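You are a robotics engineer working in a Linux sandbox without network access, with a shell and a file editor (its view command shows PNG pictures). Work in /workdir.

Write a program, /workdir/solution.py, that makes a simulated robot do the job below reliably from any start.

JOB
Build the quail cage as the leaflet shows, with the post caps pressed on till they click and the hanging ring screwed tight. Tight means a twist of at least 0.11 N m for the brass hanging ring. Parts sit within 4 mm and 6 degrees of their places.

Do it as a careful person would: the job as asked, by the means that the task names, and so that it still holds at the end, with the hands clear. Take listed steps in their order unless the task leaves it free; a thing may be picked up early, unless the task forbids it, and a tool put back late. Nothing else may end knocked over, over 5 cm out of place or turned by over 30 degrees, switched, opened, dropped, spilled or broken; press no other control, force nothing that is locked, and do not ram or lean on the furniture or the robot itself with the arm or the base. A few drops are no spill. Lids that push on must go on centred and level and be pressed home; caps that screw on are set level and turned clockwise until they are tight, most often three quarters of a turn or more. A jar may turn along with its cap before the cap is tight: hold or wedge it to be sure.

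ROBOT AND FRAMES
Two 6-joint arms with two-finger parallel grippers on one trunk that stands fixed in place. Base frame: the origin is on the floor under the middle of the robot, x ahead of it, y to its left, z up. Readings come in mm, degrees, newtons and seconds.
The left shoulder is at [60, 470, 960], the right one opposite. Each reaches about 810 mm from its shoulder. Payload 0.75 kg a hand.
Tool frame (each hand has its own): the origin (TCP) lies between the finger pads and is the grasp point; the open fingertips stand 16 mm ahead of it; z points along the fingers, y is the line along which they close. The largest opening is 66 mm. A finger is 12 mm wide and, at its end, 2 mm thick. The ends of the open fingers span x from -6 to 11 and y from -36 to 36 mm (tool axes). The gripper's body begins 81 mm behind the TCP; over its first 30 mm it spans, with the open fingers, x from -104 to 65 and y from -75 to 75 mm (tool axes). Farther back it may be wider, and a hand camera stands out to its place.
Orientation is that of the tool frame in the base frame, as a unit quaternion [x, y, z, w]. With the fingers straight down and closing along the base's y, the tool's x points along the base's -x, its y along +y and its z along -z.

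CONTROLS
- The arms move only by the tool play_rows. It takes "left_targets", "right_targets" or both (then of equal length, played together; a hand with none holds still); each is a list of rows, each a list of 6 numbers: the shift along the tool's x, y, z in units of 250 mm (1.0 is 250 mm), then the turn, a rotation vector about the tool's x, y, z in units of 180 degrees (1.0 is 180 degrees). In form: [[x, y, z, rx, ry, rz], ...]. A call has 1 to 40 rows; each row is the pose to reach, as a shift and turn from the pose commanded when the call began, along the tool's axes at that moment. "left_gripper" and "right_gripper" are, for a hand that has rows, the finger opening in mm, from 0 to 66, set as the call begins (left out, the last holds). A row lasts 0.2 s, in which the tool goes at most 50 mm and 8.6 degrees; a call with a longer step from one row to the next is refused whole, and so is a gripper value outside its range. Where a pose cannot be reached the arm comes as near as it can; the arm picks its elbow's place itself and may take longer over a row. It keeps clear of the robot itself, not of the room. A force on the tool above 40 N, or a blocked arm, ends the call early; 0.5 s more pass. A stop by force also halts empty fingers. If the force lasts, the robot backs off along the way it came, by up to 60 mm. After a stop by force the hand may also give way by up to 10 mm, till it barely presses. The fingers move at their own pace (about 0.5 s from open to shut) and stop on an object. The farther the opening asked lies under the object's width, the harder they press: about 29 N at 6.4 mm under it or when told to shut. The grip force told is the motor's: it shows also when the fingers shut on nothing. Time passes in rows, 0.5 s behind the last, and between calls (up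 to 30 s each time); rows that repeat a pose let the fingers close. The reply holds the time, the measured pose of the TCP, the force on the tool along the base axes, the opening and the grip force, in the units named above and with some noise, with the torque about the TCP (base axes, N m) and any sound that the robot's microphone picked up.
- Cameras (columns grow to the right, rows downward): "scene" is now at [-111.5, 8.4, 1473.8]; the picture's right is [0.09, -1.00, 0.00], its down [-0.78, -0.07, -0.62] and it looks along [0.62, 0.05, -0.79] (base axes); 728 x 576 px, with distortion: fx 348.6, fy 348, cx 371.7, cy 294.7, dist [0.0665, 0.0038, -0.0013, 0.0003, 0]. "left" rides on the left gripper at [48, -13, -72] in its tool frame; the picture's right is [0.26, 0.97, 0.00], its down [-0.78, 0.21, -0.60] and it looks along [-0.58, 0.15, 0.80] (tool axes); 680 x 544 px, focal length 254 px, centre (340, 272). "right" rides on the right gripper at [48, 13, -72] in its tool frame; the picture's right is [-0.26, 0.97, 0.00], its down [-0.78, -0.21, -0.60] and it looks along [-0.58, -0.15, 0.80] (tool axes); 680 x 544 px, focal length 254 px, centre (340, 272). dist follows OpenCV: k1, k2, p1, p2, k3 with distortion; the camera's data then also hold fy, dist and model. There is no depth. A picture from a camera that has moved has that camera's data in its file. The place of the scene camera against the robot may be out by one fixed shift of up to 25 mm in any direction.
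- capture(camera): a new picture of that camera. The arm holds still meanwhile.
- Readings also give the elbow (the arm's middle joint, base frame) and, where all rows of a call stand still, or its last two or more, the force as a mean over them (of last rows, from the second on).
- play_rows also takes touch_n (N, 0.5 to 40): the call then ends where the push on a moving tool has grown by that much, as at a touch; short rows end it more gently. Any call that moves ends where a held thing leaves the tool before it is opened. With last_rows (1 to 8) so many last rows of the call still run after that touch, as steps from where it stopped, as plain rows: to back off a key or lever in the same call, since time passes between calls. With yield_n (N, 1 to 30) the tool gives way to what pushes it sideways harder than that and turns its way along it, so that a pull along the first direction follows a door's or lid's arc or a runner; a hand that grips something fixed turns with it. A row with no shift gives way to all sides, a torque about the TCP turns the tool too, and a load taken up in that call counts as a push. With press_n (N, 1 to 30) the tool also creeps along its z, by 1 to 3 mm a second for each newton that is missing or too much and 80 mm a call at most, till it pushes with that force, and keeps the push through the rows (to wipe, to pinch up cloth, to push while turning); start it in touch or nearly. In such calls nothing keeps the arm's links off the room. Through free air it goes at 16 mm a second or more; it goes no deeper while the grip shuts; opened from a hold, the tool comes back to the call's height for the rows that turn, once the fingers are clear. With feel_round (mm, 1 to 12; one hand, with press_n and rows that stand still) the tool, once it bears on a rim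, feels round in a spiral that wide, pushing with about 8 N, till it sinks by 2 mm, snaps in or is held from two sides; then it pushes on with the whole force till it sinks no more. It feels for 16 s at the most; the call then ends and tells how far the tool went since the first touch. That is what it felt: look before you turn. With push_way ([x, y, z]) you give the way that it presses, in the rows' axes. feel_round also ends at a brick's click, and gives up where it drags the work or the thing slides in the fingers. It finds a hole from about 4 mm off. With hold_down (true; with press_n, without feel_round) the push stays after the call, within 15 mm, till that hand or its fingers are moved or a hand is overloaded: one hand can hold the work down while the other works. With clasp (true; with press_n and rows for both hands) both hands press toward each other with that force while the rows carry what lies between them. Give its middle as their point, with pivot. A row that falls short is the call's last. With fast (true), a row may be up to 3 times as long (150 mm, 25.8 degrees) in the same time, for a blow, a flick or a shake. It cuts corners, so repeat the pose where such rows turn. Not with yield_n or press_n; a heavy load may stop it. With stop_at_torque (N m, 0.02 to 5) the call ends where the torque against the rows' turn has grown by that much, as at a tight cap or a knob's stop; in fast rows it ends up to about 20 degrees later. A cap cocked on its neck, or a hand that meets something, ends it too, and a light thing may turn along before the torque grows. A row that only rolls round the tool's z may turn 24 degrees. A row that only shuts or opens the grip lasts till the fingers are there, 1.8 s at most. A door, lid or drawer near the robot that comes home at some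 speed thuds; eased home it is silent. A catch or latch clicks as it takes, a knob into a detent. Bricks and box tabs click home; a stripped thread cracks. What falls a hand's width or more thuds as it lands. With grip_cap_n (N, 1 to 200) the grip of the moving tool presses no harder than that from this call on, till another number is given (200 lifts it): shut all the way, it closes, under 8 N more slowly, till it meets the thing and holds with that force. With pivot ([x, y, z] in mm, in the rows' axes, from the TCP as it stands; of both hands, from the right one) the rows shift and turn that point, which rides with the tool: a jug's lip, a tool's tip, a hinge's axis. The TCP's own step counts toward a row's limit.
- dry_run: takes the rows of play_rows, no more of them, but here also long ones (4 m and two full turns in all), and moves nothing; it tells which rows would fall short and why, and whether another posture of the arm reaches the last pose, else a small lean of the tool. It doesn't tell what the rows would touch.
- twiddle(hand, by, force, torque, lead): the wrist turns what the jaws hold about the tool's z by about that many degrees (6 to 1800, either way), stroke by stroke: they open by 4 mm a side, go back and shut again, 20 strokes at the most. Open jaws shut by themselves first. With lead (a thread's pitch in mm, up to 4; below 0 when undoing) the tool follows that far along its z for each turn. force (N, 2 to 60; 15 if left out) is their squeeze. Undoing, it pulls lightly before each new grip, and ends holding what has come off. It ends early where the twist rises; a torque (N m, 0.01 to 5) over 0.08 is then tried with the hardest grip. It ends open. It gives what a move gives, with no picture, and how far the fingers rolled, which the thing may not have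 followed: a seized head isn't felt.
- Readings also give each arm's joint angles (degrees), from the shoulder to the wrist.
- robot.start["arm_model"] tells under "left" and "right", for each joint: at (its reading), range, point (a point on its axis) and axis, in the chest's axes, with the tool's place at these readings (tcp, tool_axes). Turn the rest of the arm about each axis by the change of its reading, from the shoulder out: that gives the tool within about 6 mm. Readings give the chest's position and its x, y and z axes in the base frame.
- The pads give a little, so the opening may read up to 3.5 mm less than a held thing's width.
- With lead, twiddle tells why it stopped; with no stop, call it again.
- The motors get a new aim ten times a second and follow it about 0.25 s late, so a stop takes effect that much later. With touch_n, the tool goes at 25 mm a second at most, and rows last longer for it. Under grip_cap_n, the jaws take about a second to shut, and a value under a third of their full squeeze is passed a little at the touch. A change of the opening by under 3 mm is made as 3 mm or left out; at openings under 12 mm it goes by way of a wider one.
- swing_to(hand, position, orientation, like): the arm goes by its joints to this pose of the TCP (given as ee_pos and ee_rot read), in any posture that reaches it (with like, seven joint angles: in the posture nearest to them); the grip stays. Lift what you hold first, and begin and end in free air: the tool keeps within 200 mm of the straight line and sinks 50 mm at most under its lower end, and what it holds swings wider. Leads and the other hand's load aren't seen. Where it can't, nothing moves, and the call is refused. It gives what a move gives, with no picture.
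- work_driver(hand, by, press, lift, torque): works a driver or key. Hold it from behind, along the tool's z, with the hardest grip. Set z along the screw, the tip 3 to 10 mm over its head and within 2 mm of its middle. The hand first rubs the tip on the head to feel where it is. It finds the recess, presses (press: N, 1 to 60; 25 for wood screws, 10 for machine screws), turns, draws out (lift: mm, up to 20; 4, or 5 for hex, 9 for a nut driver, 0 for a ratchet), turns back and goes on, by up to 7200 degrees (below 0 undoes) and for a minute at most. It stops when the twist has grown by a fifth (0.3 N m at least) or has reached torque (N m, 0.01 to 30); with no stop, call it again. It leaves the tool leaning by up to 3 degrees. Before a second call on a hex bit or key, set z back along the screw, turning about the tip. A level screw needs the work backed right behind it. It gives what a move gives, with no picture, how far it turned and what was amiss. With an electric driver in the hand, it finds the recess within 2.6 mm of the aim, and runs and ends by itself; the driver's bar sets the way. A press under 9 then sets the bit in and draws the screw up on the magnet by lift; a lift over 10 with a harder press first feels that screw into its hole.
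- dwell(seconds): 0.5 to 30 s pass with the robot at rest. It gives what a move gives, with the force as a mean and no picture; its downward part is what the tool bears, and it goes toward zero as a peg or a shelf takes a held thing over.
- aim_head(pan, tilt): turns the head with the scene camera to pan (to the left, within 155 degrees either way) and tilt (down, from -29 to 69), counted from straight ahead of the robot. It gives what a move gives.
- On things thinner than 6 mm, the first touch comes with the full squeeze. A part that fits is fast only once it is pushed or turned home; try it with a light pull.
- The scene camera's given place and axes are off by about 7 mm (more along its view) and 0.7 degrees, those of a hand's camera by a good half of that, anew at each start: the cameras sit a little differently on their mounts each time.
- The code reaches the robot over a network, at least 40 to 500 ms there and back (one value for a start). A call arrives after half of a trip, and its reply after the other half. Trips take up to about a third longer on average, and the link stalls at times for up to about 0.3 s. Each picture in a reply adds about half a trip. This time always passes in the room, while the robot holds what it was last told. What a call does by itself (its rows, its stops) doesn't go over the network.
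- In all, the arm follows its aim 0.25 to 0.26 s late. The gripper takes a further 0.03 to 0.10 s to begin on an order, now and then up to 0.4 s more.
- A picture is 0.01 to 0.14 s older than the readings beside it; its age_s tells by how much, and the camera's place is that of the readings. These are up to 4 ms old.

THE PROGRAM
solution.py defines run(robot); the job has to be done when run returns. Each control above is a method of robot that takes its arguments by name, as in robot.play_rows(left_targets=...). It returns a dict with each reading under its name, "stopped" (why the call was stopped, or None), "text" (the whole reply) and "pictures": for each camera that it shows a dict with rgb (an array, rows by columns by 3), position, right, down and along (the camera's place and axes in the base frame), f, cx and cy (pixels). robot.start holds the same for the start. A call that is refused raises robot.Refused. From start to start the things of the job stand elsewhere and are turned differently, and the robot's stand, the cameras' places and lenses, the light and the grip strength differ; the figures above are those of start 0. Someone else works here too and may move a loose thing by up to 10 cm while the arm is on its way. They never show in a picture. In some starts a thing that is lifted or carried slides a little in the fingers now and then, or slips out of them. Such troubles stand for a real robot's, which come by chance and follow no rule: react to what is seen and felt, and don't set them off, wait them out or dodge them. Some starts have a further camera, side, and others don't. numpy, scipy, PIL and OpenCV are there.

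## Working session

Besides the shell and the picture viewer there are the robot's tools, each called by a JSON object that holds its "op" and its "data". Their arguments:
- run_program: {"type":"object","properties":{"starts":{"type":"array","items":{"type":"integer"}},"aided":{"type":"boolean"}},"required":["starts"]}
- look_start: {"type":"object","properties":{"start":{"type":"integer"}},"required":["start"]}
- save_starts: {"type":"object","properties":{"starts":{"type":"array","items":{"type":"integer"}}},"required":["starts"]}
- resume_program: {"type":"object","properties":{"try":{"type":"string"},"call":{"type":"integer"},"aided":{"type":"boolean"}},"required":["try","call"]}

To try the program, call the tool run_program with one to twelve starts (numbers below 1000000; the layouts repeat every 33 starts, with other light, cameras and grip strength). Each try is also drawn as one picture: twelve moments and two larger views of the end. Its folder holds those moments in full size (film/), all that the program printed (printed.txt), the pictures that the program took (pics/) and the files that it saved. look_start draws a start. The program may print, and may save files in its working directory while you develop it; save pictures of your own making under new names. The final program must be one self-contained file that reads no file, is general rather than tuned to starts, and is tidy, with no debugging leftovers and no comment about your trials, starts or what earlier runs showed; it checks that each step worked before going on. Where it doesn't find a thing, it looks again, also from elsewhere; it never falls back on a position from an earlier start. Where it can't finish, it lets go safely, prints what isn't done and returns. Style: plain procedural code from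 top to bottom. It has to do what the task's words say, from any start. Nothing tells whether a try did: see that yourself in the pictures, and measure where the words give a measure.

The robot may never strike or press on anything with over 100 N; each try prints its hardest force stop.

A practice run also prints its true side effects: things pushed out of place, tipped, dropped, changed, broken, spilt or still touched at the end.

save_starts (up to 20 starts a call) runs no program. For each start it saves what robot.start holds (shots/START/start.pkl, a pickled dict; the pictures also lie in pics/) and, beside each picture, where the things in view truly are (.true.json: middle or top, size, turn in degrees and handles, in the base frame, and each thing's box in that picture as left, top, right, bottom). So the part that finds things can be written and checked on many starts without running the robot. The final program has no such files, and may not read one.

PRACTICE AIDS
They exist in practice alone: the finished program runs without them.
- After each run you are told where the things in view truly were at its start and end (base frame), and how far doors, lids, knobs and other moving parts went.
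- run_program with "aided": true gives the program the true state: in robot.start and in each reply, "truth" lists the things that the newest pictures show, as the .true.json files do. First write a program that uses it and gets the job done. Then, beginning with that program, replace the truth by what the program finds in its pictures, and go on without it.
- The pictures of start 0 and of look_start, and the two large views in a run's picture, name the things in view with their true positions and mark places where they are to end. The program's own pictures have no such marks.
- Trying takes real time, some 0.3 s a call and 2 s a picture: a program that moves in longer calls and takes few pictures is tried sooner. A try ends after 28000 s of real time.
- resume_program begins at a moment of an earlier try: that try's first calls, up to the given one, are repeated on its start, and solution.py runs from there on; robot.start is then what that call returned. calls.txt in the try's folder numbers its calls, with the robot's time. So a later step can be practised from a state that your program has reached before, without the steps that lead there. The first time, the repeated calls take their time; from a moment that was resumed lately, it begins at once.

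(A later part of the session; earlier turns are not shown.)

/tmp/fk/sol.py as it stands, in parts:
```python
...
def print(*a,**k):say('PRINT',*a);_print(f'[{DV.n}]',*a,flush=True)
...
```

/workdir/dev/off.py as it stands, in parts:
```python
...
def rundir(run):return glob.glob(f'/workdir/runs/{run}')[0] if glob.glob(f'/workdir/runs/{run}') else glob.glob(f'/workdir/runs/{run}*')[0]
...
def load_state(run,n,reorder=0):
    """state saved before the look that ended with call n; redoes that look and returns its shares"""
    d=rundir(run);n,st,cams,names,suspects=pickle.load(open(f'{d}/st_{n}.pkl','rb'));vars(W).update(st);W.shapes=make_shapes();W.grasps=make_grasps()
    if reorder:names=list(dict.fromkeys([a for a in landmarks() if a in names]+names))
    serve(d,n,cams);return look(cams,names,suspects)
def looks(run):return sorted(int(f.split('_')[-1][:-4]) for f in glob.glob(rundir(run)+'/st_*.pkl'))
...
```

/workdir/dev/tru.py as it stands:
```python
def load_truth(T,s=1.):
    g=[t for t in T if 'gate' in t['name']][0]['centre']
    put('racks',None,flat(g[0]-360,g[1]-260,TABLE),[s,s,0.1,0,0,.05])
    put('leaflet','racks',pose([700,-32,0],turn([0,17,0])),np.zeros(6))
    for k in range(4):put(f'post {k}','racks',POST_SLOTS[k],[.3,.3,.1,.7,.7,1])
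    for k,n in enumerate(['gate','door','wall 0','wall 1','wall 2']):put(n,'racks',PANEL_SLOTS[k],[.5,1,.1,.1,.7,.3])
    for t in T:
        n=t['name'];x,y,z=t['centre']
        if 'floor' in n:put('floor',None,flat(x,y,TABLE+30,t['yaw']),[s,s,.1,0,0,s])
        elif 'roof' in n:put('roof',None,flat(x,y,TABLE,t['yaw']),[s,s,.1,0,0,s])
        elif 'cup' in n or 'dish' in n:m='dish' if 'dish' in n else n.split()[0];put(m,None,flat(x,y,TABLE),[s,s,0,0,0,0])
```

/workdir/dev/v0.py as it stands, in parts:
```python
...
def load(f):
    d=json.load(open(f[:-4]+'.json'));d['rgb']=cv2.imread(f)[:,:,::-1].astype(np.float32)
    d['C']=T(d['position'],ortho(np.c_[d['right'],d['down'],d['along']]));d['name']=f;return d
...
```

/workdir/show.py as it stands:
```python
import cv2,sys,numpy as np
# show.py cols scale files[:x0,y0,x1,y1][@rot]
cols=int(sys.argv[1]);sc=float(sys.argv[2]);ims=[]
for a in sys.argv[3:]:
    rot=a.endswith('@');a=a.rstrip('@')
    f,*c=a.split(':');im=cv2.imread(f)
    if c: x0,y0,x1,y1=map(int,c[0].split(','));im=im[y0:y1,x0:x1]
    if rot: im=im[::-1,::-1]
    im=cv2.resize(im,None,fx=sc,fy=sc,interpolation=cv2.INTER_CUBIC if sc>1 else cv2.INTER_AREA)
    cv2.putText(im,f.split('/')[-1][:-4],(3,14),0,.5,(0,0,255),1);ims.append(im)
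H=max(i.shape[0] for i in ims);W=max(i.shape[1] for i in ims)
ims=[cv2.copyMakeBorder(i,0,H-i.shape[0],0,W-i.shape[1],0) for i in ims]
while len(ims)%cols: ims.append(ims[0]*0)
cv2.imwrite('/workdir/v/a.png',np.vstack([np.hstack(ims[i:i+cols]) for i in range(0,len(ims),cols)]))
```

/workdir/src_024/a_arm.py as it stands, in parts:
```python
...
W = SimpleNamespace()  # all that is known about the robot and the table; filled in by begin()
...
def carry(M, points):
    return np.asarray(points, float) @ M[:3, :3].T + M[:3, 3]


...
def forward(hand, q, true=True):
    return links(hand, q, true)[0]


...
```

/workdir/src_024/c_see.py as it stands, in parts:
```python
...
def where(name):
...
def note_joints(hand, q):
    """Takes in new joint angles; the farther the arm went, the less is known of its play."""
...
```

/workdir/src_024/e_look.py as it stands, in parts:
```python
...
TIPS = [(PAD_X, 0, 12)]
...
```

View /workdir/v/a.png

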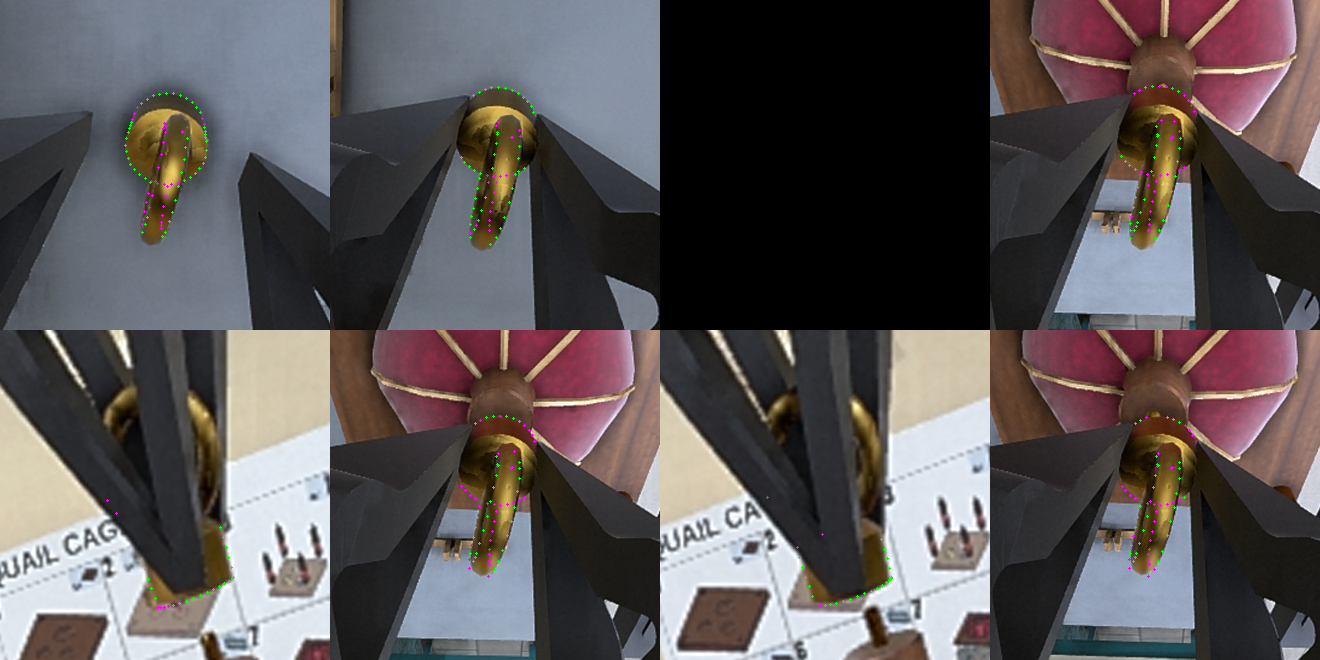

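```bash
cd /workdir && python3 dev/lg.py 024_start73 1155 1172 m p | cut -c1-230; python3 dev/lg.py 024_start73 1305 1322 m p | cut -c1-230; cat dev/lg.py
```

```text
1155 try slid ring [-0.1 -0.7 1.8 0.1 0.4 -0.1]
1155 try slid ring [-0.2 -0.9 1.4 -2.5 1. -0.]
1155 rl p1=70 roof=89 f=98 ring=70 p 0:[-0.7 1.7 0. -0. -0. 0.6] p 2:[1. 1.6 -0. 0. 0. 0.6] | F[-0.6 -1.6] post 0[-0.1 0.6 -3. ]t0/0.1
1158 try slid ring [-0.1 -0.1 0.5 0.1 0.2 0.]
1158 rl p1=70 roof=84 f=93 ring=72 | F[-0.4 -1.4] post 0[-0.2 0.7 -2.9]t0/0.1
1166 lowered to 8.1
1167 SOUND ['heard: thud']
1167 fingers 52 51.6 0.0
1171 fingers 0 5.0 31.3
1172 fingers 52 52.6 0.1
1305 anchor left [-0.01 0.34 -0.05 -0. -0.07 0.]
1308 try slid ring [0. -0.4 0.5 -0.7 0.1 -0.3]
1308 try slid ring [0. 0.3 0.5 2.1 0.2 -0.2]
1308 rl p2=70 p3=96 roof=64 ring=47 yellow:[1.7 -0. -0.1 -0. 0. 1.] p 1:[-0.5 -2.2 -0. -0. 0. 1.] p 2:[2.6 0.7 -0. -0.3 -0.1 1.3] p 3:[2.5 -2.2 0. -0.4 -0.4 -0.1] | F[ 0.1 -3. ] post 2[1.5 2.8 0.3]t0/0.7
1312 lowered to 7.6
1313 fingers 52 51.8 0.0
1316 fingers 0 22.3 30.9
1317 pressed 4 [-0.1 1.4 0.7 0.1 -0.1 0.1] [0.4, -0.8, 6.9] 22.1 clicks 0
1318 roll (np.float64(44.69999999999999), 5) {'stop_at_torque': 0.17} True q5 -44 [-0.3 -2.2 -1.2] [-0.31, -0.25, -0.03] [-1.5, -0.1, 5.1]
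1318 stroke (1,) 184 False tips over knob 6.5
1319 SOUND ['heard: thud']
1319 fingers 52 52.1 0.1
1320 roll (np.float64(-135.8), 8) {} True q5 135 [-0.2 2.5 -4.6] [-0.19, -0.28, -0.03] [-5.6, 5.5, -2.6]
1322 fingers 0 4.8 30.7
import sys,re,glob,numpy as np
run,a,b=sys.argv[1],int(sys.argv[2]),int(sys.argv[3]);mv='m' in sys.argv[4:];out=[]
for l in open(glob.glob(f'/workdir/runs/{run}')[0]+'/log.txt'):
    m=re.match(r'\[(\d+) \d+s\] *(.*)',l)
    if not m or not a<=int(m[1])<=b:continue
    t=re.sub(r' +',' ',m[2]).replace('[ ','[').replace(' ]',']')
    if re.match(r'[lr] \[',t) and not mv or t.startswith(('anchor','plan')) and 'p' not in sys.argv[4:] and not mv:continue
    if t.startswith('fingers') and not mv and not t.startswith('fingers 0'):continue
    if t.startswith('est-true'):
        E=[(n,np.array(list(map(float,v.split()))),tt) for n,v,tt in re.findall(r'(\w+(?: \d)?)\[(.*?)\](t\S+)',t[9:])];f=[e for e in E if e[0]=='floor']
        out[-1]+=' |'+(f' F{f[0][1][:2]}' if f else '')+''.join(f' {n}{(v-(f[0][1] if f else 0)).round(1)}{tt}' for k,(n,v,tt) in enumerate(E) if n!='floor' and(k==len(E)-1 or abs(v-(f[0][1] if f else 0)).max()>2.5));out[-1]=re.sub(r' +',' ',out[-1]);continue
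    if t.startswith('look'):t=re.sub(r'racks=\d+ ','',t[5:]).replace('post','p').replace('floor','f').replace('wall','w')
    if t.startswith('CK'):t=t.split(' wall ')[0] if 'place wall' not in t else t
    out.append(m[1]+' '+t[:230])
print('\n'.join(out))
```

```bash
cd /workdir && cat > /tmp/t7.py <<'E'
exec(open('dev/off.py').read())
import sys
run,a,b=sys.argv[1],int(sys.argv[2]),int(sys.argv[3])
ls=[n for n in looks(run) if n<=a];load_state(run,ls[-1])
L=pickle.load(open(rundir(run)+'/log.pkl','rb'))
print(type(L),len(L))
D=L if isinstance(L,list) else L['drives']
for d in D:
    n,hand=d[0],d[1]
    if a<=n<=b:
        q,aim,want,F,T=d[3],d[4],d[8],d[9],d[10]
        note_joints(hand,q)
        M=where(hand);Mw=forward(hand,want) if np.ndim(want)==1 else want
        h=W.arm[hand].held
        print(n,hand[0],'tips',carry(M,TIPS[0]).round(1),'want',carry(Mw,TIPS[0]).round(1),'z',M[:3,2].round(3),'F',np.round(F,1),'q',q.round(1), where(h)[:3,3].round(1) if h else '')
print(carry(where('roof'),[0,0,72]))
E
python3 /tmp/t7.py 024_start73 1158 1172;python3 /tmp/t7.py 024_start73 1308 1322
```

```text
<class 'list'> 722
1159 l tips [384.   92.9 995.8] want [382.2  97.8 993.3] z [ 0.01  0.07 -1.  ] F [-1.9  3.1  1.2] q [ 50.4  31.2  54.7  -4.2  97.8 128.2] [384.3  93.9 990.7]
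1160 l tips [384.8  94.5 996.4] want [382.2  97.8 993.3] z [ 0.02  0.07 -1.  ] F [ 12.  -14.7   3. ] q [ 50.3  30.9  55.   -4.5  97.7 128.1] [385.1  95.5 991.3]
1161 l tips [384.5  95.  997.7] want [382.2  97.8 993.3] z [ 0.02  0.07 -1.  ] F [ 13.1 -16.7   3.6] q [ 50.3  30.7  55.1  -4.5  97.7 128.1] [384.8  96.  992.5]
1162 l tips [384.1  95.  997.8] want [382.2  97.8 993.3] z [ 0.02  0.07 -1.  ] F [ 12.  -16.2   2.9] q [ 50.2  30.7  55.2  -4.2  97.7 128.1] [384.4  95.9 992.6]
1163 l tips [382.8  96.3 993.8] want [382.1  97.8 989.7] z [ 0.01  0.07 -1.  ] F [ 13.4 -18.5   4.2] q [ 50.2  30.3  56.5  -4.2  96.9 127.8] [383.   97.3 988.6]
1164 l tips [383.7  95.9 990.9] want [382.1  97.9 986.2] z [ 0.02  0.07 -1.  ] F [-0.6  2.6  6.7] q [ 50.3  30.3  57.2  -4.4  96.  127.9] [383.9  96.8 985.8]
1165 l tips [383.6  96.3 989. ] want [382.1  97.9 982.7] z [ 0.02  0.07 -1.  ] F [ 5.2 -4.3 13.6] q [ 50.3  30.2  57.6  -4.5  95.8 127.9] [383.8  97.3 983.9]
1166 l tips [384.1  95.6 988.6] want [382.1  97.9 979.2] z [ 0.03  0.07 -1.  ] F [ 6.9 -8.7 20.3] q [ 50.3  30.1  57.9  -4.5  95.3 127.9] [384.4  96.6 983.4]
1168 l tips [383.   95.5 987. ] want [381.7  96.9 981.5] z [ 0.  0. -1.] F [ 10.5 -12.6   2.3] q [ 49.   28.2  61.3  -1.1  91.9 127. ] [383.1  96.1 981.7]
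1169 l tips [383.4  93.8 985.1] want [381.7  96.9 981.5] z [ 0. -0. -1.] F [-11.2  12.5  -4.6] q [ 48.9  28.4  61.4  -0.9  91.4 127. ] [383.6  94.4 979.9]
1170 l tips [383.4  94.2 986.2] want [381.7  96.9 981.5] z [-0.  0. -1.] F [-11.5  13.3  -6. ] q [ 48.9  28.5  61.   -0.8  91.9 126.5] [383.6  94.8 981. ]
[383.47  96.22 975.34]
<class 'list'> 722
1309 l tips [384.2  89.7 996.9] want [381.8  93.3 988.9] z [ 0.02 -0.02 -1.  ] F [ 2.6 -1.9  3.9] q [ 49.2  27.8  60.   -0.7  92.  140.5] [384.   94.9 991.9]
1310 l tips [384.1  89.6 991.3] want [381.8  93.3 985.3] z [ 0.02 -0.02 -1.  ] F [ 3.2 -4.7 10.5] q [ 49.2  27.8  61.1  -0.6  90.9 140.6] [383.8  94.8 986.3]
1311 l tips [384.2  89.2 990.9] want [381.8  93.3 981.8] z [ 0.02 -0.02 -1.  ] F [ 1.6 -1.6 10. ] q [ 49.2  27.7  61.2  -0.6  90.8 140.6] [383.9  94.4 985.9]
1312 l tips [384.1  88.1 987.8] want [381.8  93.3 978.3] z [ 0.02 -0.03 -1.  ] F [ 3.8 -6.5 12.7] q [ 49.3  27.7  61.8  -0.5  90.  140.6] [383.8  93.3 982.7]
1314 l tips [383.2  92.7 985.5] want [381.5  96.5 981.3] z [ 0.  0. -1.] F [-11.3  13.   -5.3] q [ 49.1  28.4  61.1  -0.7  91.8 140.4] [382.8  98.  980.6]
1315 l tips [384.1  93.6 986.8] want [381.5  96.5 981.3] z [ 0. -0. -1.] F [  9.9 -12.2   0.7] q [ 48.9  28.3  61.1  -0.7  91.8 140.3] [383.8  98.9 981.9]
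1321 l tips [383.8  94.1 985.4] want [381.8  96.5 979.9] z [-0.  0. -1.] F [ 0.5 -0.7 -4.5] q [ 48.8  28.4  61.2  -0.6  91.9 135.7] [383.8  99.4 980.5]
[383.58  95.54 975.18]
```

```bash
cd /workdir && for d in runs/02[1-4]_start*; do n=$(grep "CK place_ring" $d/log.txt | head -1 | sed 's/\[\([0-9]*\).*/\1/'); [ -z "$n" ] && continue; echo "$d: $(python3 dev/lg.py $(basename $d) $n 9999 | grep "lowered\|stroke\|thud\|PRINT" | awk '{ if ($2=="lowered") printf "L%s ",$4; else if ($2=="stroke") printf "s%s/%s ",$4,$NF; else if ($2=="SOUND") printf "THUD "; else printf "P "}' | cut -c1-250)"; done
```

```text
runs/021_start7: L-1.0 L-0.1 L0.3 P 
runs/022_start0: L-0.4 L0.8 L6.8 P P P P P 
runs/022_start11: L-0.6 L2.9 P 
runs/022_start12: L-1.0 L-0.5 L2.2 P 
runs/022_start15: P P P P P 
runs/022_start25: L-1.1 L-1.1 L0.7 L2.5 P 
runs/023_start10: L0.4 L3.7 s184/6.6 s185/6.7 s185/6.8 s185/5.1 s185/4.0 s167/8.4 P L12.7 L11.1 L9.6 L9.4 L14.6 L13.5 P THUD THUD L-0.2 THUD P P P P P 
runs/023_start13: L0.7 L-1.2 L2.3 s185/7.2 s185/9.6 s185/6.8 s185/4.5 s184/5.8 s175/5.9 s8/7.8 P 
runs/023_start14: L0.5 L-0.7 L2.3 s185/4.0 s185/6.8 s184/8.3 s185/6.0 s185/6.4 s169/7.6 s2/7.1 P 
runs/023_start16: L0.4 L1.8 s184/6.9 s185/6.4 s185/6.3 s185/5.8 s185/6.2 s161/5.5 s6/7.6 P 
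runs/023_start26: L0.2 L0.8 s185/7.3 s185/5.8 s185/8.0 s185/6.9 s185/6.0 s179/4.6 P L16.5 L15.1 L13.2 L15.0 L16.3 L15.1 P THUD L6.4 THUD THUD P P P P P 
runs/023_start4: L-0.9 L2.2 s184/8.9 s185/7.0 s184/6.1 s184/6.3 s185/6.6 P L11.0 L12.1 L13.9 L13.4 L15.7 L15.4 P THUD L0.7 P P P P P 
runs/023_start6: L-0.5 L3.4 s185/7.6 s184/6.0 s184/6.9 s185/5.0 s184/5.8 s177/5.7 s4/7.9 P 
runs/023_start8: L0.4 L-0.7 L0.5 s185/7.3 s185/7.2 s185/8.2 s185/6.6 s185/5.9 s168/6.5 s4/7.0 P 
runs/024_start68: L-1.2 L-0.9 L1.9 s185/5.2 s185/7.3 s185/7.4 s184/5.8 s185/8.3 s162/4.9 s5/6.7 P 
runs/024_start69: L0.1 L7.9 s185/6.3 s185/6.7 s185/9.3 s185/6.5 s185/8.7 s185/8.8 s86/5.5 s2/6.4 P 
runs/024_start70: L-0.6 L0.4 s185/6.3 s185/6.2 s185/6.0 s185/6.8 s185/6.2 s175/6.6 s7/7.8 P 
runs/024_start73: L-0.2 L-1.1 L8.1 THUD P P L0.2 L-0.5 L10.7 L7.6 s184/6.5 THUD P P P P P 
runs/024_start76: L0.1 L2.8 s185/6.8 s185/6.8 s185/6.5 s185/5.4 s184/6.1 s167/6.2 s3/5.8 P 
runs/024_start81: L-0.9 L-0.5 L0.3 s185/7.5 s185/5.7 s185/5.4 s184/7.2 s185/6.4 s181/5.2 s2/6.8 P 
runs/024_start83: L0.5 L3.5 s184/5.9 s185/6.8 s185/5.6 s184/5.3 s185/5.9 s163/4.2 s7/7.5 P 
runs/024_start84: L0.6 L-1.4 L0.7 s185/6.2 s185/7.0 s185/8.1 s185/6.6 s185/6.8 s177/7.0 s7/7.9 P 
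runs/024_start85: THUD P THUD P P P P P P 
```

```bash
cd /workdir && python3 dev/lg.py 024_start92 741 1012 | grep -v "try slid" | cut -c1-190 | head -120
```

```text
741 CK place_cap
745 r cap0=71
747 r cap0=76
752 fingers 0 20.3 24.7
754 r cap0=77 cap 0:[-0.4 -0. 0.5 -0.5 -1.6 -0.4]
759 lr p0=58 p1=77 p3=56 roof=87 f=65 cap0=61 blue:[-2.6 -0.3 -0. -0. -0. -1.] yellow:[-2.7 1. -0. -0. -0. -1.] p 1:[-0.6 1.9 0. 0.8 -0.3 -0.1] p 2:[-3.4 -1.2 -0. -0.1 0. -1.] p 3:[-3.5 1.8 
762 lr p0=58 p1=71 p3=47 roof=76 f=69 cap0=76 | F[-2.9 0.6]
768 lowered to -1.9
773 lr p0=59 p1=59 p3=50 roof=76 f=77 cap0=67 p 0:[1.5 0. -0. 0.7 1.1 -1.7] cap 0:[1.6 0.1 -1. -0.9 0.5 0.] | F[-1.5 0.6]
773 sits cap 0 True [0.6 1.]
776 presser cap 0 left 0
778 rl p0=78 p1=57 roof=68 f=29 dish:[3.7 2.6 0.1 0.1 -0.2 -2.6] blue:[0.4 1. 0. 0.1 -0.2 -2.6] yellow:[0.4 4.2 -0.2 0.1 -0.2 -2.6] p 0:[6.1 -1.2 0.4 1.2 0.8 -2.4] p 1:[6. 6.5 -0.1 0.1 -0.2 
781 pressed 6 [0.7 1.6 -1.8 0.2 0.1 -0.1] [0.3, -1.1, 5.4] 12.2 clicks 0
782 pressed 12 [0.1 3.3 -7.2 0.9 0.4 -0.1] [2.1, 0.1, 5.9] 12.2 clicks 0
783 pressed 18 [0.3 4. -12.7 1.1 0.5 -0.2] [1.6, -1.1, 11.9] 12.2 clicks 0
784 pressed 0 [2. 3.2 -12.9 0.7 0.1 -0.1] [3.3, 2.3, 14.4] 12.6 clicks 0
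788 rl p0=96 p1=55 p3=67 roof=63 f=37 cap0=3 blue:[1.8 0.6 0.1 -0.1 0.1 1.2] yellow:[1.8 -0.9 0.2 -0.1 0.1 1.2] p 0:[-0.9 1.8 -0.1 0. 0.1 1.7] p 1:[-0.9 -2. 0.1 0.4 1.6 1.2] p 2:[2.8 1.7 0.1
792 rl p0=97 p1=95 p3=75 roof=61 f=30 cap0=53 dish:[1.7 -1.7 -0.1 0.1 -0.4 0.6] blue:[2.4 -1.4 0.1 0.1 -0.4 0.6] yellow:[2.4 -2.1 -0.4 0.1 -0.4 0.6] p 1:[1.1 -2.5 -0.6 -0.3 -0.3 0.9] p 2:[2.
792 sits cap 0 False [0.7 9.2]
799 l p3=86 roof=73 f=77 cap0=12 dish:[-1.7 -0.3 -0. -0.2 0.3 0.8] p 0:[-2.3 0.7 -0.6 0.2 0.4 0.1] p 1:[-1.8 -1. 0.2 -0.4 0.8 0.3] | F[2.4 1. ] post 1[ 4. 2. -1.4]t1/2.0
801 l p3=78 roof=65 f=61 cap0=16 | F[2.1 1.8] post 1[ 3.9 1.7 -1.3]t1/2.1
804 fingers 0 24.8 25.6
804 discover left scans cap60 cap75
804 PRINT Trying again: the fingers missed the cap 0
808 l p1=37 roof=36 f=83 | F[1.2 2.6] post 1[ 3.9 0.8 -1.5]t0/2.1
808 discover left scans
810 l p0=71 p1=32 p3=79 roof=52 f=70 dish:[-2. -0.8 -0. 0.1 -0.2 -0.3] blue:[-2.3 -0.9 -0. 0.1 -0.2 -0.3] yellow:[-2.4 -0.6 -0.3 0.1 -0.2 -0.3] p 0:[-1.8 -1.3 0.4 -0.1 -0.3 -0.7] p 1:[-1.9 -
810 discover left scans
813 l f=18 p0=69 w1=100 ring=91
813 discover left scans
816 r cap1=72
816 discover right scans
819 l ring=76
819 discover left scans
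821 l f=12 roof=33 p0=34 p1=32 w2=61 cap3=27
821 discover left scans
824 r 
824 discover right scans
826 r f=31 roof=55 p0=27 p2=65 gate=60 door=88 w1=0 cap2=56
826 discover right scans
828 r f=48 roof=41 p2=31 p3=88 gate=67 door=7
828 discover right scans
831 l f=74 ring=75
831 discover left scans
833 l f=5 ring=78
833 discover left scans
835 r cap1=80
835 discover right scans
838 l ring=85
838 discover left scans
840 l f=47 roof=68 p1=33 ring=84 cap3=42
840 discover left scans
840 PRINT Trying again: not found: cap 0
843 l p0=50 p1=70 p3=67 roof=54 f=53 | F[1.6 1.6] post 1[ 2.8 0. -1.7]t0/0.8 roof[-3.1 0.6 0.5]t0/0.0
843 discover left scans
846 l p0=33 p1=27 roof=55 f=53 | F[1.6 1.6] post 1[ 2.7 0. -1.5]t0/0.9 roof[-3.1 0.5 0.5]t0/0.0
846 discover left scans
848 r cap1=77
848 discover right scans
850 l f=46 roof=50 p0=53 p1=67
850 discover left scans
853 l ring=67
853 discover left scans
855 r f=38 roof=83 p0=78 p2=77 p3=57 gate=77 door=86 cap2=36
855 discover right scans
857 r f=30 roof=41 p0=65 p2=64 door=77 ring=63 cap1=80 cap2=79 cap3=71
857 discover right scans
859 l f=19 roof=33 p0=63 w1=92 cap3=44
859 discover left scans
861 r f=20
861 discover right scans
863 l 
863 discover left scans
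865 r f=57 p2=71 p3=88 gate=33 door=85 cap1=77
865 discover right scans
867 l f=17
867 discover left scans
869 r f=17 p0=62 ring=48
869 discover right scans
871 l f=21 roof=33 p0=70 ring=24
871 discover left scans
871 PRINT Trying again: not found: cap 0
874 l p0=78 p1=30 roof=33 f=78 | F[0.9 1.3] post 1[ 2.7 0.2 -1.5]t0/0.9 roof[-2.7 0.7 0.6]t0/0.1
874 discover left scans
876 l p1=48 roof=54 f=53 dish:[2.6 -0.7 -0.1 -0. -0.3 -0.7] blue:[1.7 -1.1 0.2 -0. -0.3 -0.7] yellow:[1.7 -0.3 -0.2 -0. -0.3 -0.7] p 0:[3.1 -1.7 0.4 -0. -0.3 -0.7] p 1:[3.1 0.3 -0.5 -0.1 -0.
876 discover left cap 0[366. 299. 743.] scans cap77
879 r cap1=79
881 r cap1=79
887 fingers 0 20.3 25.7
889 r cap1=97
894 lr p1=47 roof=63 cap1=86 roof:[-1.6 0.5 -0.1 0.1 -0.1 0.] cap 1:[0.3 -1.3 1.7 0. 0.3 -0.2] | F[1.7 1.2] post 1[ 2.7 1.5 -1.9]t0/0.5 post 3[-2. 3.1 -0.7]t0/1.1 roof[-4. 0.6 0.5]t0/0.3
897 lr p1=45 roof=60 cap1=48 cap 1:[-2.3 0.3 -4.5 -0.8 0.3 0.2] | F[1.1 1.3] post 3[-1.9 2.9 -0.8]t0/1.1 roof[-4.1 0.6 0.4]t0/0.3
900 lr p0=56 p1=63 roof=47 f=38 cap1=75 p 0:[-1.6 0.4 -0.2 -0.2 0.2 0.2] p 1:[-1.6 -0.2 0.3 -0. 0.1 0.2] cap 1:[-2.1 -1.6 0.5 -7.3 7.6 -0.3] | F[-0.2 1.4] post 3[-1.3 2.7 -0.5]t0/1.0 roof[-3
904 lr p1=34 roof=64 f=12 cap1=83 dish:[1.7 -0.1 0. -0.1 0.2 0.] blue:[1.7 -0.1 0. -0.1 0.2 0.] yellow:[1.7 -0.2 0.2 -0.1 0.2 0.] p 0:[1.7 -0.1 -0.3 -0. 0.1 0.] p 1:[1.7 -0.2 0.2 -0. 0. 0.] 
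908 SOUND ['heard: snap']
908 lowered to 23.4
913 lr p1=37 roof=65 f=73 cap1=80 dish:[0.2 2.6 0.3 0.2 0.1 -0.] blue:[0.1 2.6 0. 0.2 0.1 -0.] yellow:[0.1 2.6 0.1 0.2 0.1 -0.] p 0:[0.2 2.5 0.3 0. 0. -0.] p 1:[0.2 2.6 0.4 0. 0. -0.] p 2:[0
917 lr p0=71 p1=41 roof=58 f=50 cap1=80 | F[0.6 2.7] roof[-2.8 -0.8 0.5]t0/0.1
920 lr p0=64 p1=49 p3=83 roof=68 f=34 cap1=49 cap 1:[-1.8 -0.4 0.6 0.2 -0.6 0.] | F[0.1 2.2]
924 lowered to 22.1
932 lr p0=66 p1=47 roof=58 f=70 cap1=82 dish:[-1.9 1.2 -0. 0. 0.1 0.2] blue:[-1.7 1.3 -0.1 0. 0.1 0.2] yellow:[-1.7 1.1 0. 0. 0.1 0.2] p 0:[-2.1 1.4 -0.1 -0.6 0.2 0.1] p 1:[-2.1 0.8 0.1 -0.7
936 lr p1=41 p3=74 roof=63 f=43 cap1=80 | F[-1.5 2.7]
940 lr p0=69 p1=72 p3=73 roof=38 f=61 cap1=82 yellow:[1. -1.8 -0.2 0. -0.1 0.9] p 1:[-0.9 -2.6 -0.2 -0.2 0. 0.7] p 2:[1.7 0.1 -0. 0. -0. 0.9] p 3:[1.9 -2.4 -0.2 -0.3 -0.1 0.6] | F[-1.1 1.5]
944 lr p1=56 p3=78 roof=60 cap1=77 | F[-1.1 1.9]
949 lowered to 21.4
954 lr p1=52 p3=75 roof=57 cap1=69 blue:[-1.8 -0.6 0.1 -0.1 -0. -0.3] yellow:[-1.9 -0.2 0. -0.1 -0. -0.3] p 2:[-2.1 -0.8 0.1 -0. -0. -0.3] p 3:[-2.1 0.1 0. -0.2 0.6 -0.3] f:[-1.7 -0.4 0. -0.
958 lr p0=75 p1=90 roof=70 f=48 cap1=75 p 0:[0. -1.7 0.1 -0.4 0.2 -0.7] p 2:[-1.4 -1.8 -0.1 0. -0. -0.5] | F[-3.5 0.5] post 1[ 2.9 -0.2 -0.9]t1/0.1 roof[ 2.8 -0.6 1. ]t0/0.2
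961 lr p0=75 p1=49 p3=86 roof=65 f=56 cap1=28 | F[-2.4 1. ]
967 lowered to 15.5
973 lr p0=71 p1=49 roof=67 f=57 cap1=63 p 1:[-0.3 -0.2 0. 0.8 -0.7 1.6] cap 1:[0.3 0.8 6.3 -1. 1.3 -0.2] | F[-2.4 1.2] post 1[ 3.2 1.1 -0.7]t1/0.9 roof[3.6 0.2 0.9]t0/0.2
976 lr p1=67 p3=75 roof=68 f=66 cap1=21 | F[-2.4 1.7]
979 lr p0=63 p1=80 roof=72 f=59 cap1=73 | F[-2.4 0.9]
982 lr p0=55 p1=30 p3=76 roof=62 f=73 cap1=54 | F[-2.1 0.9]
986 lowered to 23.7
991 lr p0=56 p1=38 p3=65 roof=61 f=75 cap1=46 | F[-1.7 1.1]
995 lr p0=77 p1=43 p3=69 roof=48 f=56 cap1=83 blue:[1.8 1.1 0. -0.1 -0. 0.5] yellow:[1.8 0.5 0. -0.1 -0. 0.5] p 0:[0.8 1.4 -0.1 0.1 0.1 1.7] p 2:[2.2 1.5 0.1 -0. 0. 0.5] p 3:[2.4 0.2 0.3 -1.
999 lowered to 23.9
1000 PRINT Trying again: the cap 1 does not go into its place
1001 GRIP ANEW cap 1
1002 r cap1=100
```

```bash
cd /workdir && python3 dev/lg.py 024_start92 773 792 | cut -c1-600 | grep -v "try slid cap"; ls runs/024_start92 | grep "o_07[789]\|o_08[01]" | tr '\n' ' '; python3 show.py 2 0.9 runs/024_start92/o_0772.jpg runs/024_start92/o_0773.jpg runs/024_start92/o_0777.jpg runs/024_start92/o_0778.jpg
```

```text
773 lr p0=59 p1=59 p3=50 roof=76 f=77 cap0=67 p 0:[1.5 0. -0. 0.7 1.1 -1.7] cap 0:[1.6 0.1 -1. -0.9 0.5 0.] | F[-1.5 0.6]
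773 sits cap 0 True [0.6 1.]
776 presser cap 0 left 0
778 try slid floor [0.3 -0.1 -0. 0. 0. -0.]
778 try slid roof [0.1 -0.3 -0. 0. 0. 0.8]
778 rl p0=78 p1=57 roof=68 f=29 dish:[3.7 2.6 0.1 0.1 -0.2 -2.6] blue:[0.4 1. 0. 0.1 -0.2 -2.6] yellow:[0.4 4.2 -0.2 0.1 -0.2 -2.6] p 0:[6.1 -1.2 0.4 1.2 0.8 -2.4] p 1:[6. 6.5 -0.1 0.1 -0.2 -2.6] p 2:[-1.6 -1.3 0.1 0.1 -0.2 -2.6] p 3: | F[0.7 3.2] post 0[ 5.2 -4. -1.2]t0/0.7 post 1[ 4.6 4.9 -1.1]t0/0.3 post 2[-3.7 -4.1 -0.6]t0/0.6 post 3[-4.3 5.6 -0.8]t0/0.5
781 pressed 6 [0.7 1.6 -1.8 0.2 0.1 -0.1] [0.3, -1.1, 5.4] 12.2 clicks 0
782 pressed 12 [0.1 3.3 -7.2 0.9 0.4 -0.1] [2.1, 0.1, 5.9] 12.2 clicks 0
783 pressed 18 [0.3 4. -12.7 1.1 0.5 -0.2] [1.6, -1.1, 11.9] 12.2 clicks 0
784 pressed 0 [2. 3.2 -12.9 0.7 0.1 -0.1] [3.3, 2.3, 14.4] 12.6 clicks 0
788 try slid floor [-4.7 -1.3 0. 0. -0. 3.5]
788 try slid floor [5.3 -2.8 0.1 -0.1 0.1 -0.9]
788 rl p0=96 p1=55 p3=67 roof=63 f=37 cap0=3 blue:[1.8 0.6 0.1 -0.1 0.1 1.2] yellow:[1.8 -0.9 0.2 -0.1 0.1 1.2] p 0:[-0.9 1.8 -0.1 0. 0.1 1.7] p 1:[-0.9 -2. 0.1 0.4 1.6 1.2] p 2:[2.8 1.7 0.1 -0.1 0.1 1.2] p 3:[2.8 -1.9 0.3 0.7 -0.1 1. | F[1.7 3. ] post 0[ 3.4 -2. -1.4]t0/0.8 post 1[ 4.7 2.6 -1.1]t1/1.4 post 3[-2.7 2.9 -0.6]t0/0.3
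792 rl p0=97 p1=95 p3=75 roof=61 f=30 cap0=53 dish:[1.7 -1.7 -0.1 0.1 -0.4 0.6] blue:[2.4 -1.4 0.1 0.1 -0.4 0.6] yellow:[2.4 -2.1 -0.4 0.1 -0.4 0.6] p 1:[1.1 -2.5 -0.6 -0.3 -0.3 0.9] p 2:[2.7 -0.9 0.4 0.1 -0.4 0.6] p 3:[2.8 -2.6 -0.8 | F[3.6 1.3] post 1[ 3.6 2.3 -1.6]t1/1.1 post 3[-2.7 1.9 -1.3]t0/0.9 roof[-3.3 0.6 0.4]t0/0.1
792 sits cap 0 False [0.7 9.2]
o_0772.jpg o_0773.jpg o_0777.jpg o_0778.jpg o_0787.jpg o_0788.jpg o_0791.jpg o_0792.jpg o_0799.jpg o_0801.jpg o_0808.jpg o_0810.jpg o_0813.jpg o_0816.jpg o_0819.jpg 
```

View /workdir/v/a.png

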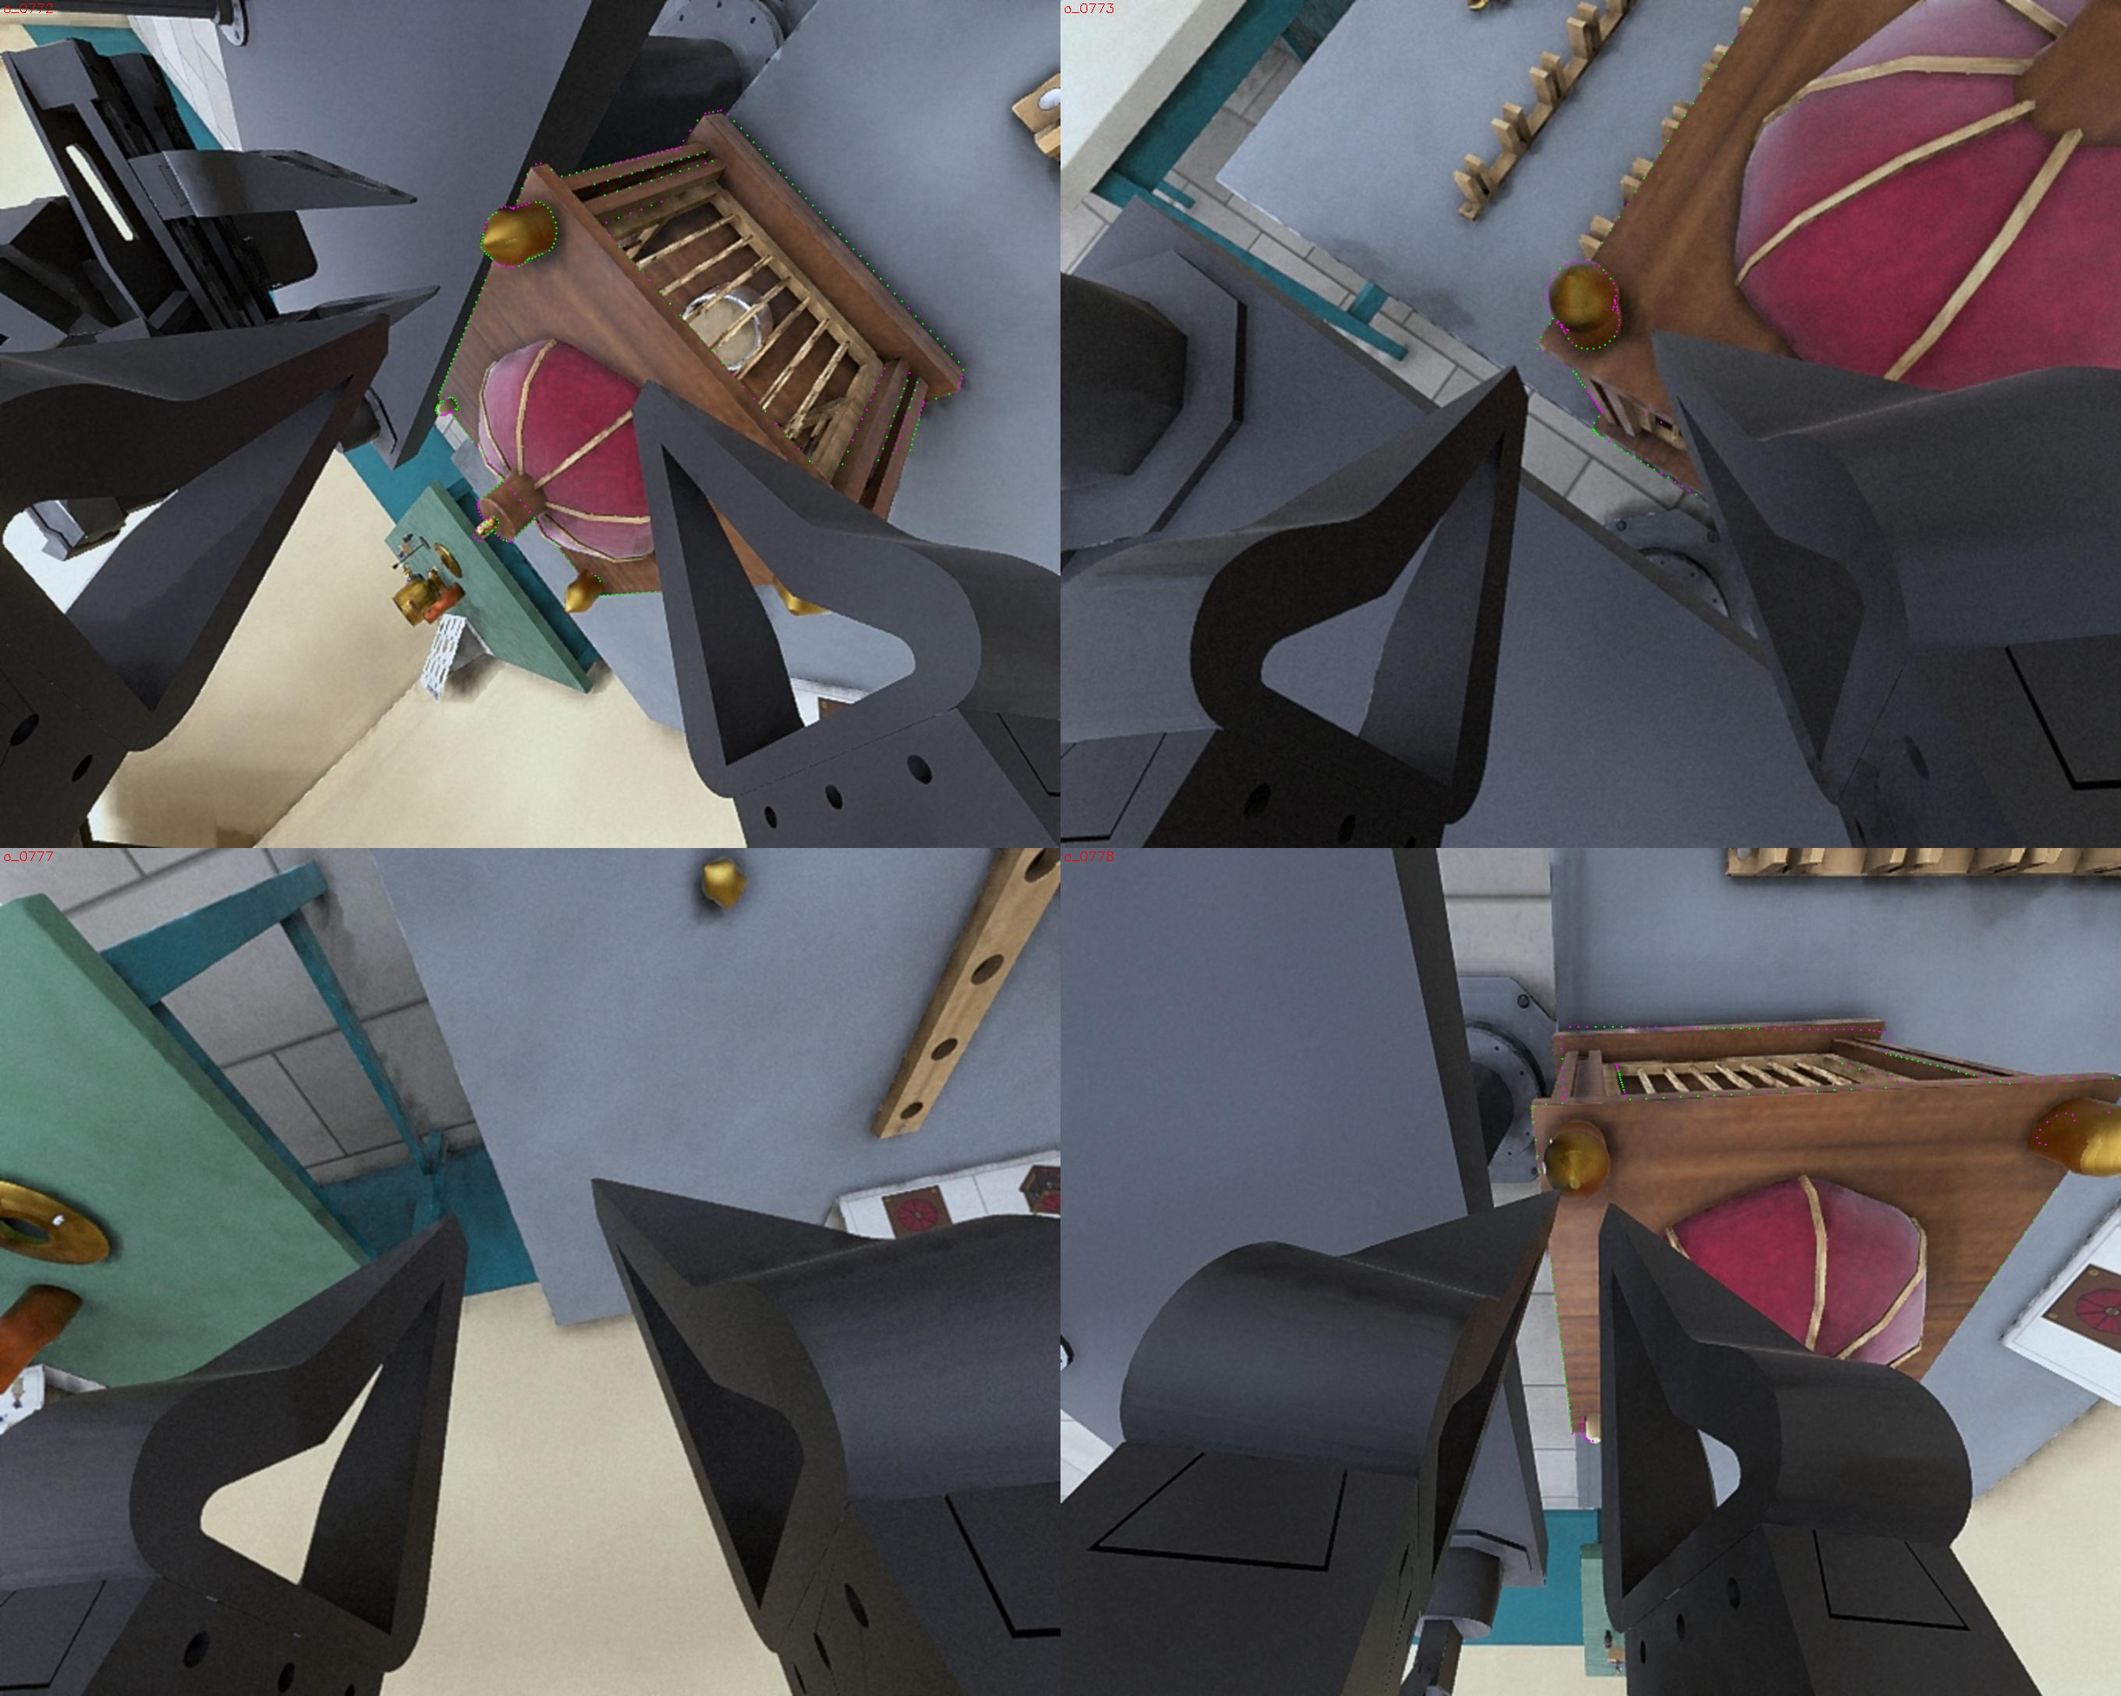

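```bash
cd /workdir && sed -n '/^def edge_offsets/,$p' src/c_see.py | head -190
```

```text
def edge_offsets(pic, view, window):
    """For each sample, how far out along its normal the edge lies (pixels), and how clearly it shows."""
    s = np.arange(-5, 5.01, 0.5)
    tangent = view.normal[:, ::-1] * [1, -1]
    grid = (view.u[:, None, None] + s[:, None, None] * view.normal[:, None, None]
            + np.array([-1, 0, 1])[:, None] * tangent[:, None, None]).astype(np.float32).reshape(len(view.u), -1, 2)
    colours = cv2.remap(pic.rgb, grid, None, cv2.INTER_CUBIC, borderMode=cv2.BORDER_REPLICATE)
    level = np.einsum("nsk,nk->ns", colours.reshape(len(view.u), len(s), 3, 3).mean(2), view.weights)
    rise, s = level[:, 4:] - level[:, :-4], s[3:-3]
    before, here, after = rise[:, :-2], rise[:, 1:-1], rise[:, 2:]
    peak = np.where((here >= before) & (here > after), np.minimum(here / view.contrast[:, None], 0.8), 0)
    at = np.arange(len(peak)), (peak * np.exp(-0.5 * (s / window) ** 2)).argmax(1)
    offset = s[at[1]] + 0.25 * (before - after)[at] / np.minimum((before - 2 * here + after)[at], -1e-6)
    clear = np.where((peak[at] > 0.12) & (here[at] > 4), np.minimum(peak[at] / 0.35, 1), 0)
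    return np.where(clear > 0, offset, 0), clear


def information(view, weight):
    """Weighted normal equations of a twist. Neighbouring samples err alike, so many count little more than
    some, and the whole outline may be too wide or too narrow."""
    weight = weight / 0.35 ** 2 / (1 + weight.sum() / 40)
    rows = view.row - weight @ view.row / (weight.sum() + 0.25 ** -2)
    return (rows * weight[:, None]).T


def fit(pic, name, least=0.45, aligned=False):
    """Fits a body (or the fingers, for a hand's name) to a picture. Returns the share of its edges that were
    found, or None if too little of it is in view. Below the share least, nothing is changed. If the cage has been
    aligned as a whole, a part of it is searched for only within its own play."""
    prior, balls, share = W.x.copy(), arm_balls_seen(pic.camera), None
    for window in (0, 2.5, 1.5, 1.0):
        (C, JC), (M, JM) = locate(pic.eye), locate(name)
        J = JM - JC
        view = finger_edges(pic) if name in HANDS else visible_edges(pic, C, name, M, solids(), balls)
        if len(view.u) < 12:
            W.x = prior
            return share and 0.0
        if not window:
            if aligned:
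                J = (JM - locate(W.bodies[name].parent)[1]) * (name != "floor")
            W.x = prior + search(pic, view, J)
            share = 1.0
            continue
        offset, clear = edge_offsets(pic, view, window)
        PJ, done, twist = W.P @ J.T, J @ (W.x - prior), np.zeros(6)
        for _ in range(4):
            miss = offset - view.row @ twist
            gather = information(view, clear / (1 + (miss / (0.6 * window)) ** 2) ** 2)
            H = gather @ view.row
            damp = inv(np.eye(6) + H @ J @ PJ)
            pull = damp @ (gather @ offset + H @ done)
            twist = J @ PJ @ pull - done
        W.x = prior + PJ @ pull
        share = np.mean((clear > 0) & (np.abs(offset - view.row @ twist) < 1.0))
    if share < least or pull @ J @ PJ @ pull > 40:
        W.x = prior
        return min(share, least - 0.01)
    W.P -= PJ @ damp @ H @ PJ.T
    W.P = (W.P + W.P.T) / 2
    return share


def family_line(name):
    """The body and all that it rides on."""
    return [name] + (family_line(W.bodies[name].parent) if name in W.bodies else [])


def with_riders(name):
    """The body and all that rides on it."""
    return [other for other in PARTS if known(other) and name in family_line(other)]


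# ---------------------------------------------------------------- the arms as balls

HAND_BALLS = np.array([(x, y, -98, 19) for x in (-14, 16) for y in (-58, -29, 0, 29, 58)]
                      + [(48, 0, -97, 18), (-48, 0, -104, 24), (-80, 0, -108, 27), (-55, 0, -140, 30),
                         (0, 0, -130, 33), (0, 0, -165, 33), (0, 0, -200, 38)], float)
FINGER_BALLS = np.array([(0.5, 1.4, 14.4, 1.6), (5, 1.4, 14.4, 1.6), (-1, 3, 9, 3), (6.5, 3, 9, 3), (-2, 5, 2, 4.5),
                         (7.5, 5, 2, 4.5), (-3, 8, -7, 6), (8.5, 8, -7, 6), (-5, 12, -19, 9), (10.5, 12, -19, 9),
                         (-7, 17, -35, 13), (13, 17, -35, 13), (-10, 21, -55, 17), (17, 21, -52, 17),
                         (-8, 22, -74, 18), (12, 22, -74, 18)], float)


def hand_balls(hand, opening):
    """Balls (middle, radius) that cover the hand, in the tool's frame."""
    finger = FINGER_BALLS + [0, opening / 2, 0, 0]
    return np.vstack([finger, finger * [1, -1, 1, 1], HAND_BALLS, [*W.bodies[hand + " eye"].local[:3, 3], 18]])


def arm_balls(hand, q, on_tool):
    tool, points, _ = links(hand, q)
    share = np.linspace(0, 1, 8)[:, None]
    tube = np.vstack([points[1] + share[4:] * (points[2] - points[1]), points[2] + share[1:] * (points[3] - points[2])])
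    return np.vstack([np.c_[carry(tool, on_tool[:, :3]), on_tool[:, 3]], np.c_[tube, np.full(len(tube), 42.0)]])


def arm_balls_seen(camera):
    return np.vstack([arm_balls(h, angles(h), hand_balls(h, W.arm[h].opening)) for h in HANDS if h != camera])
```

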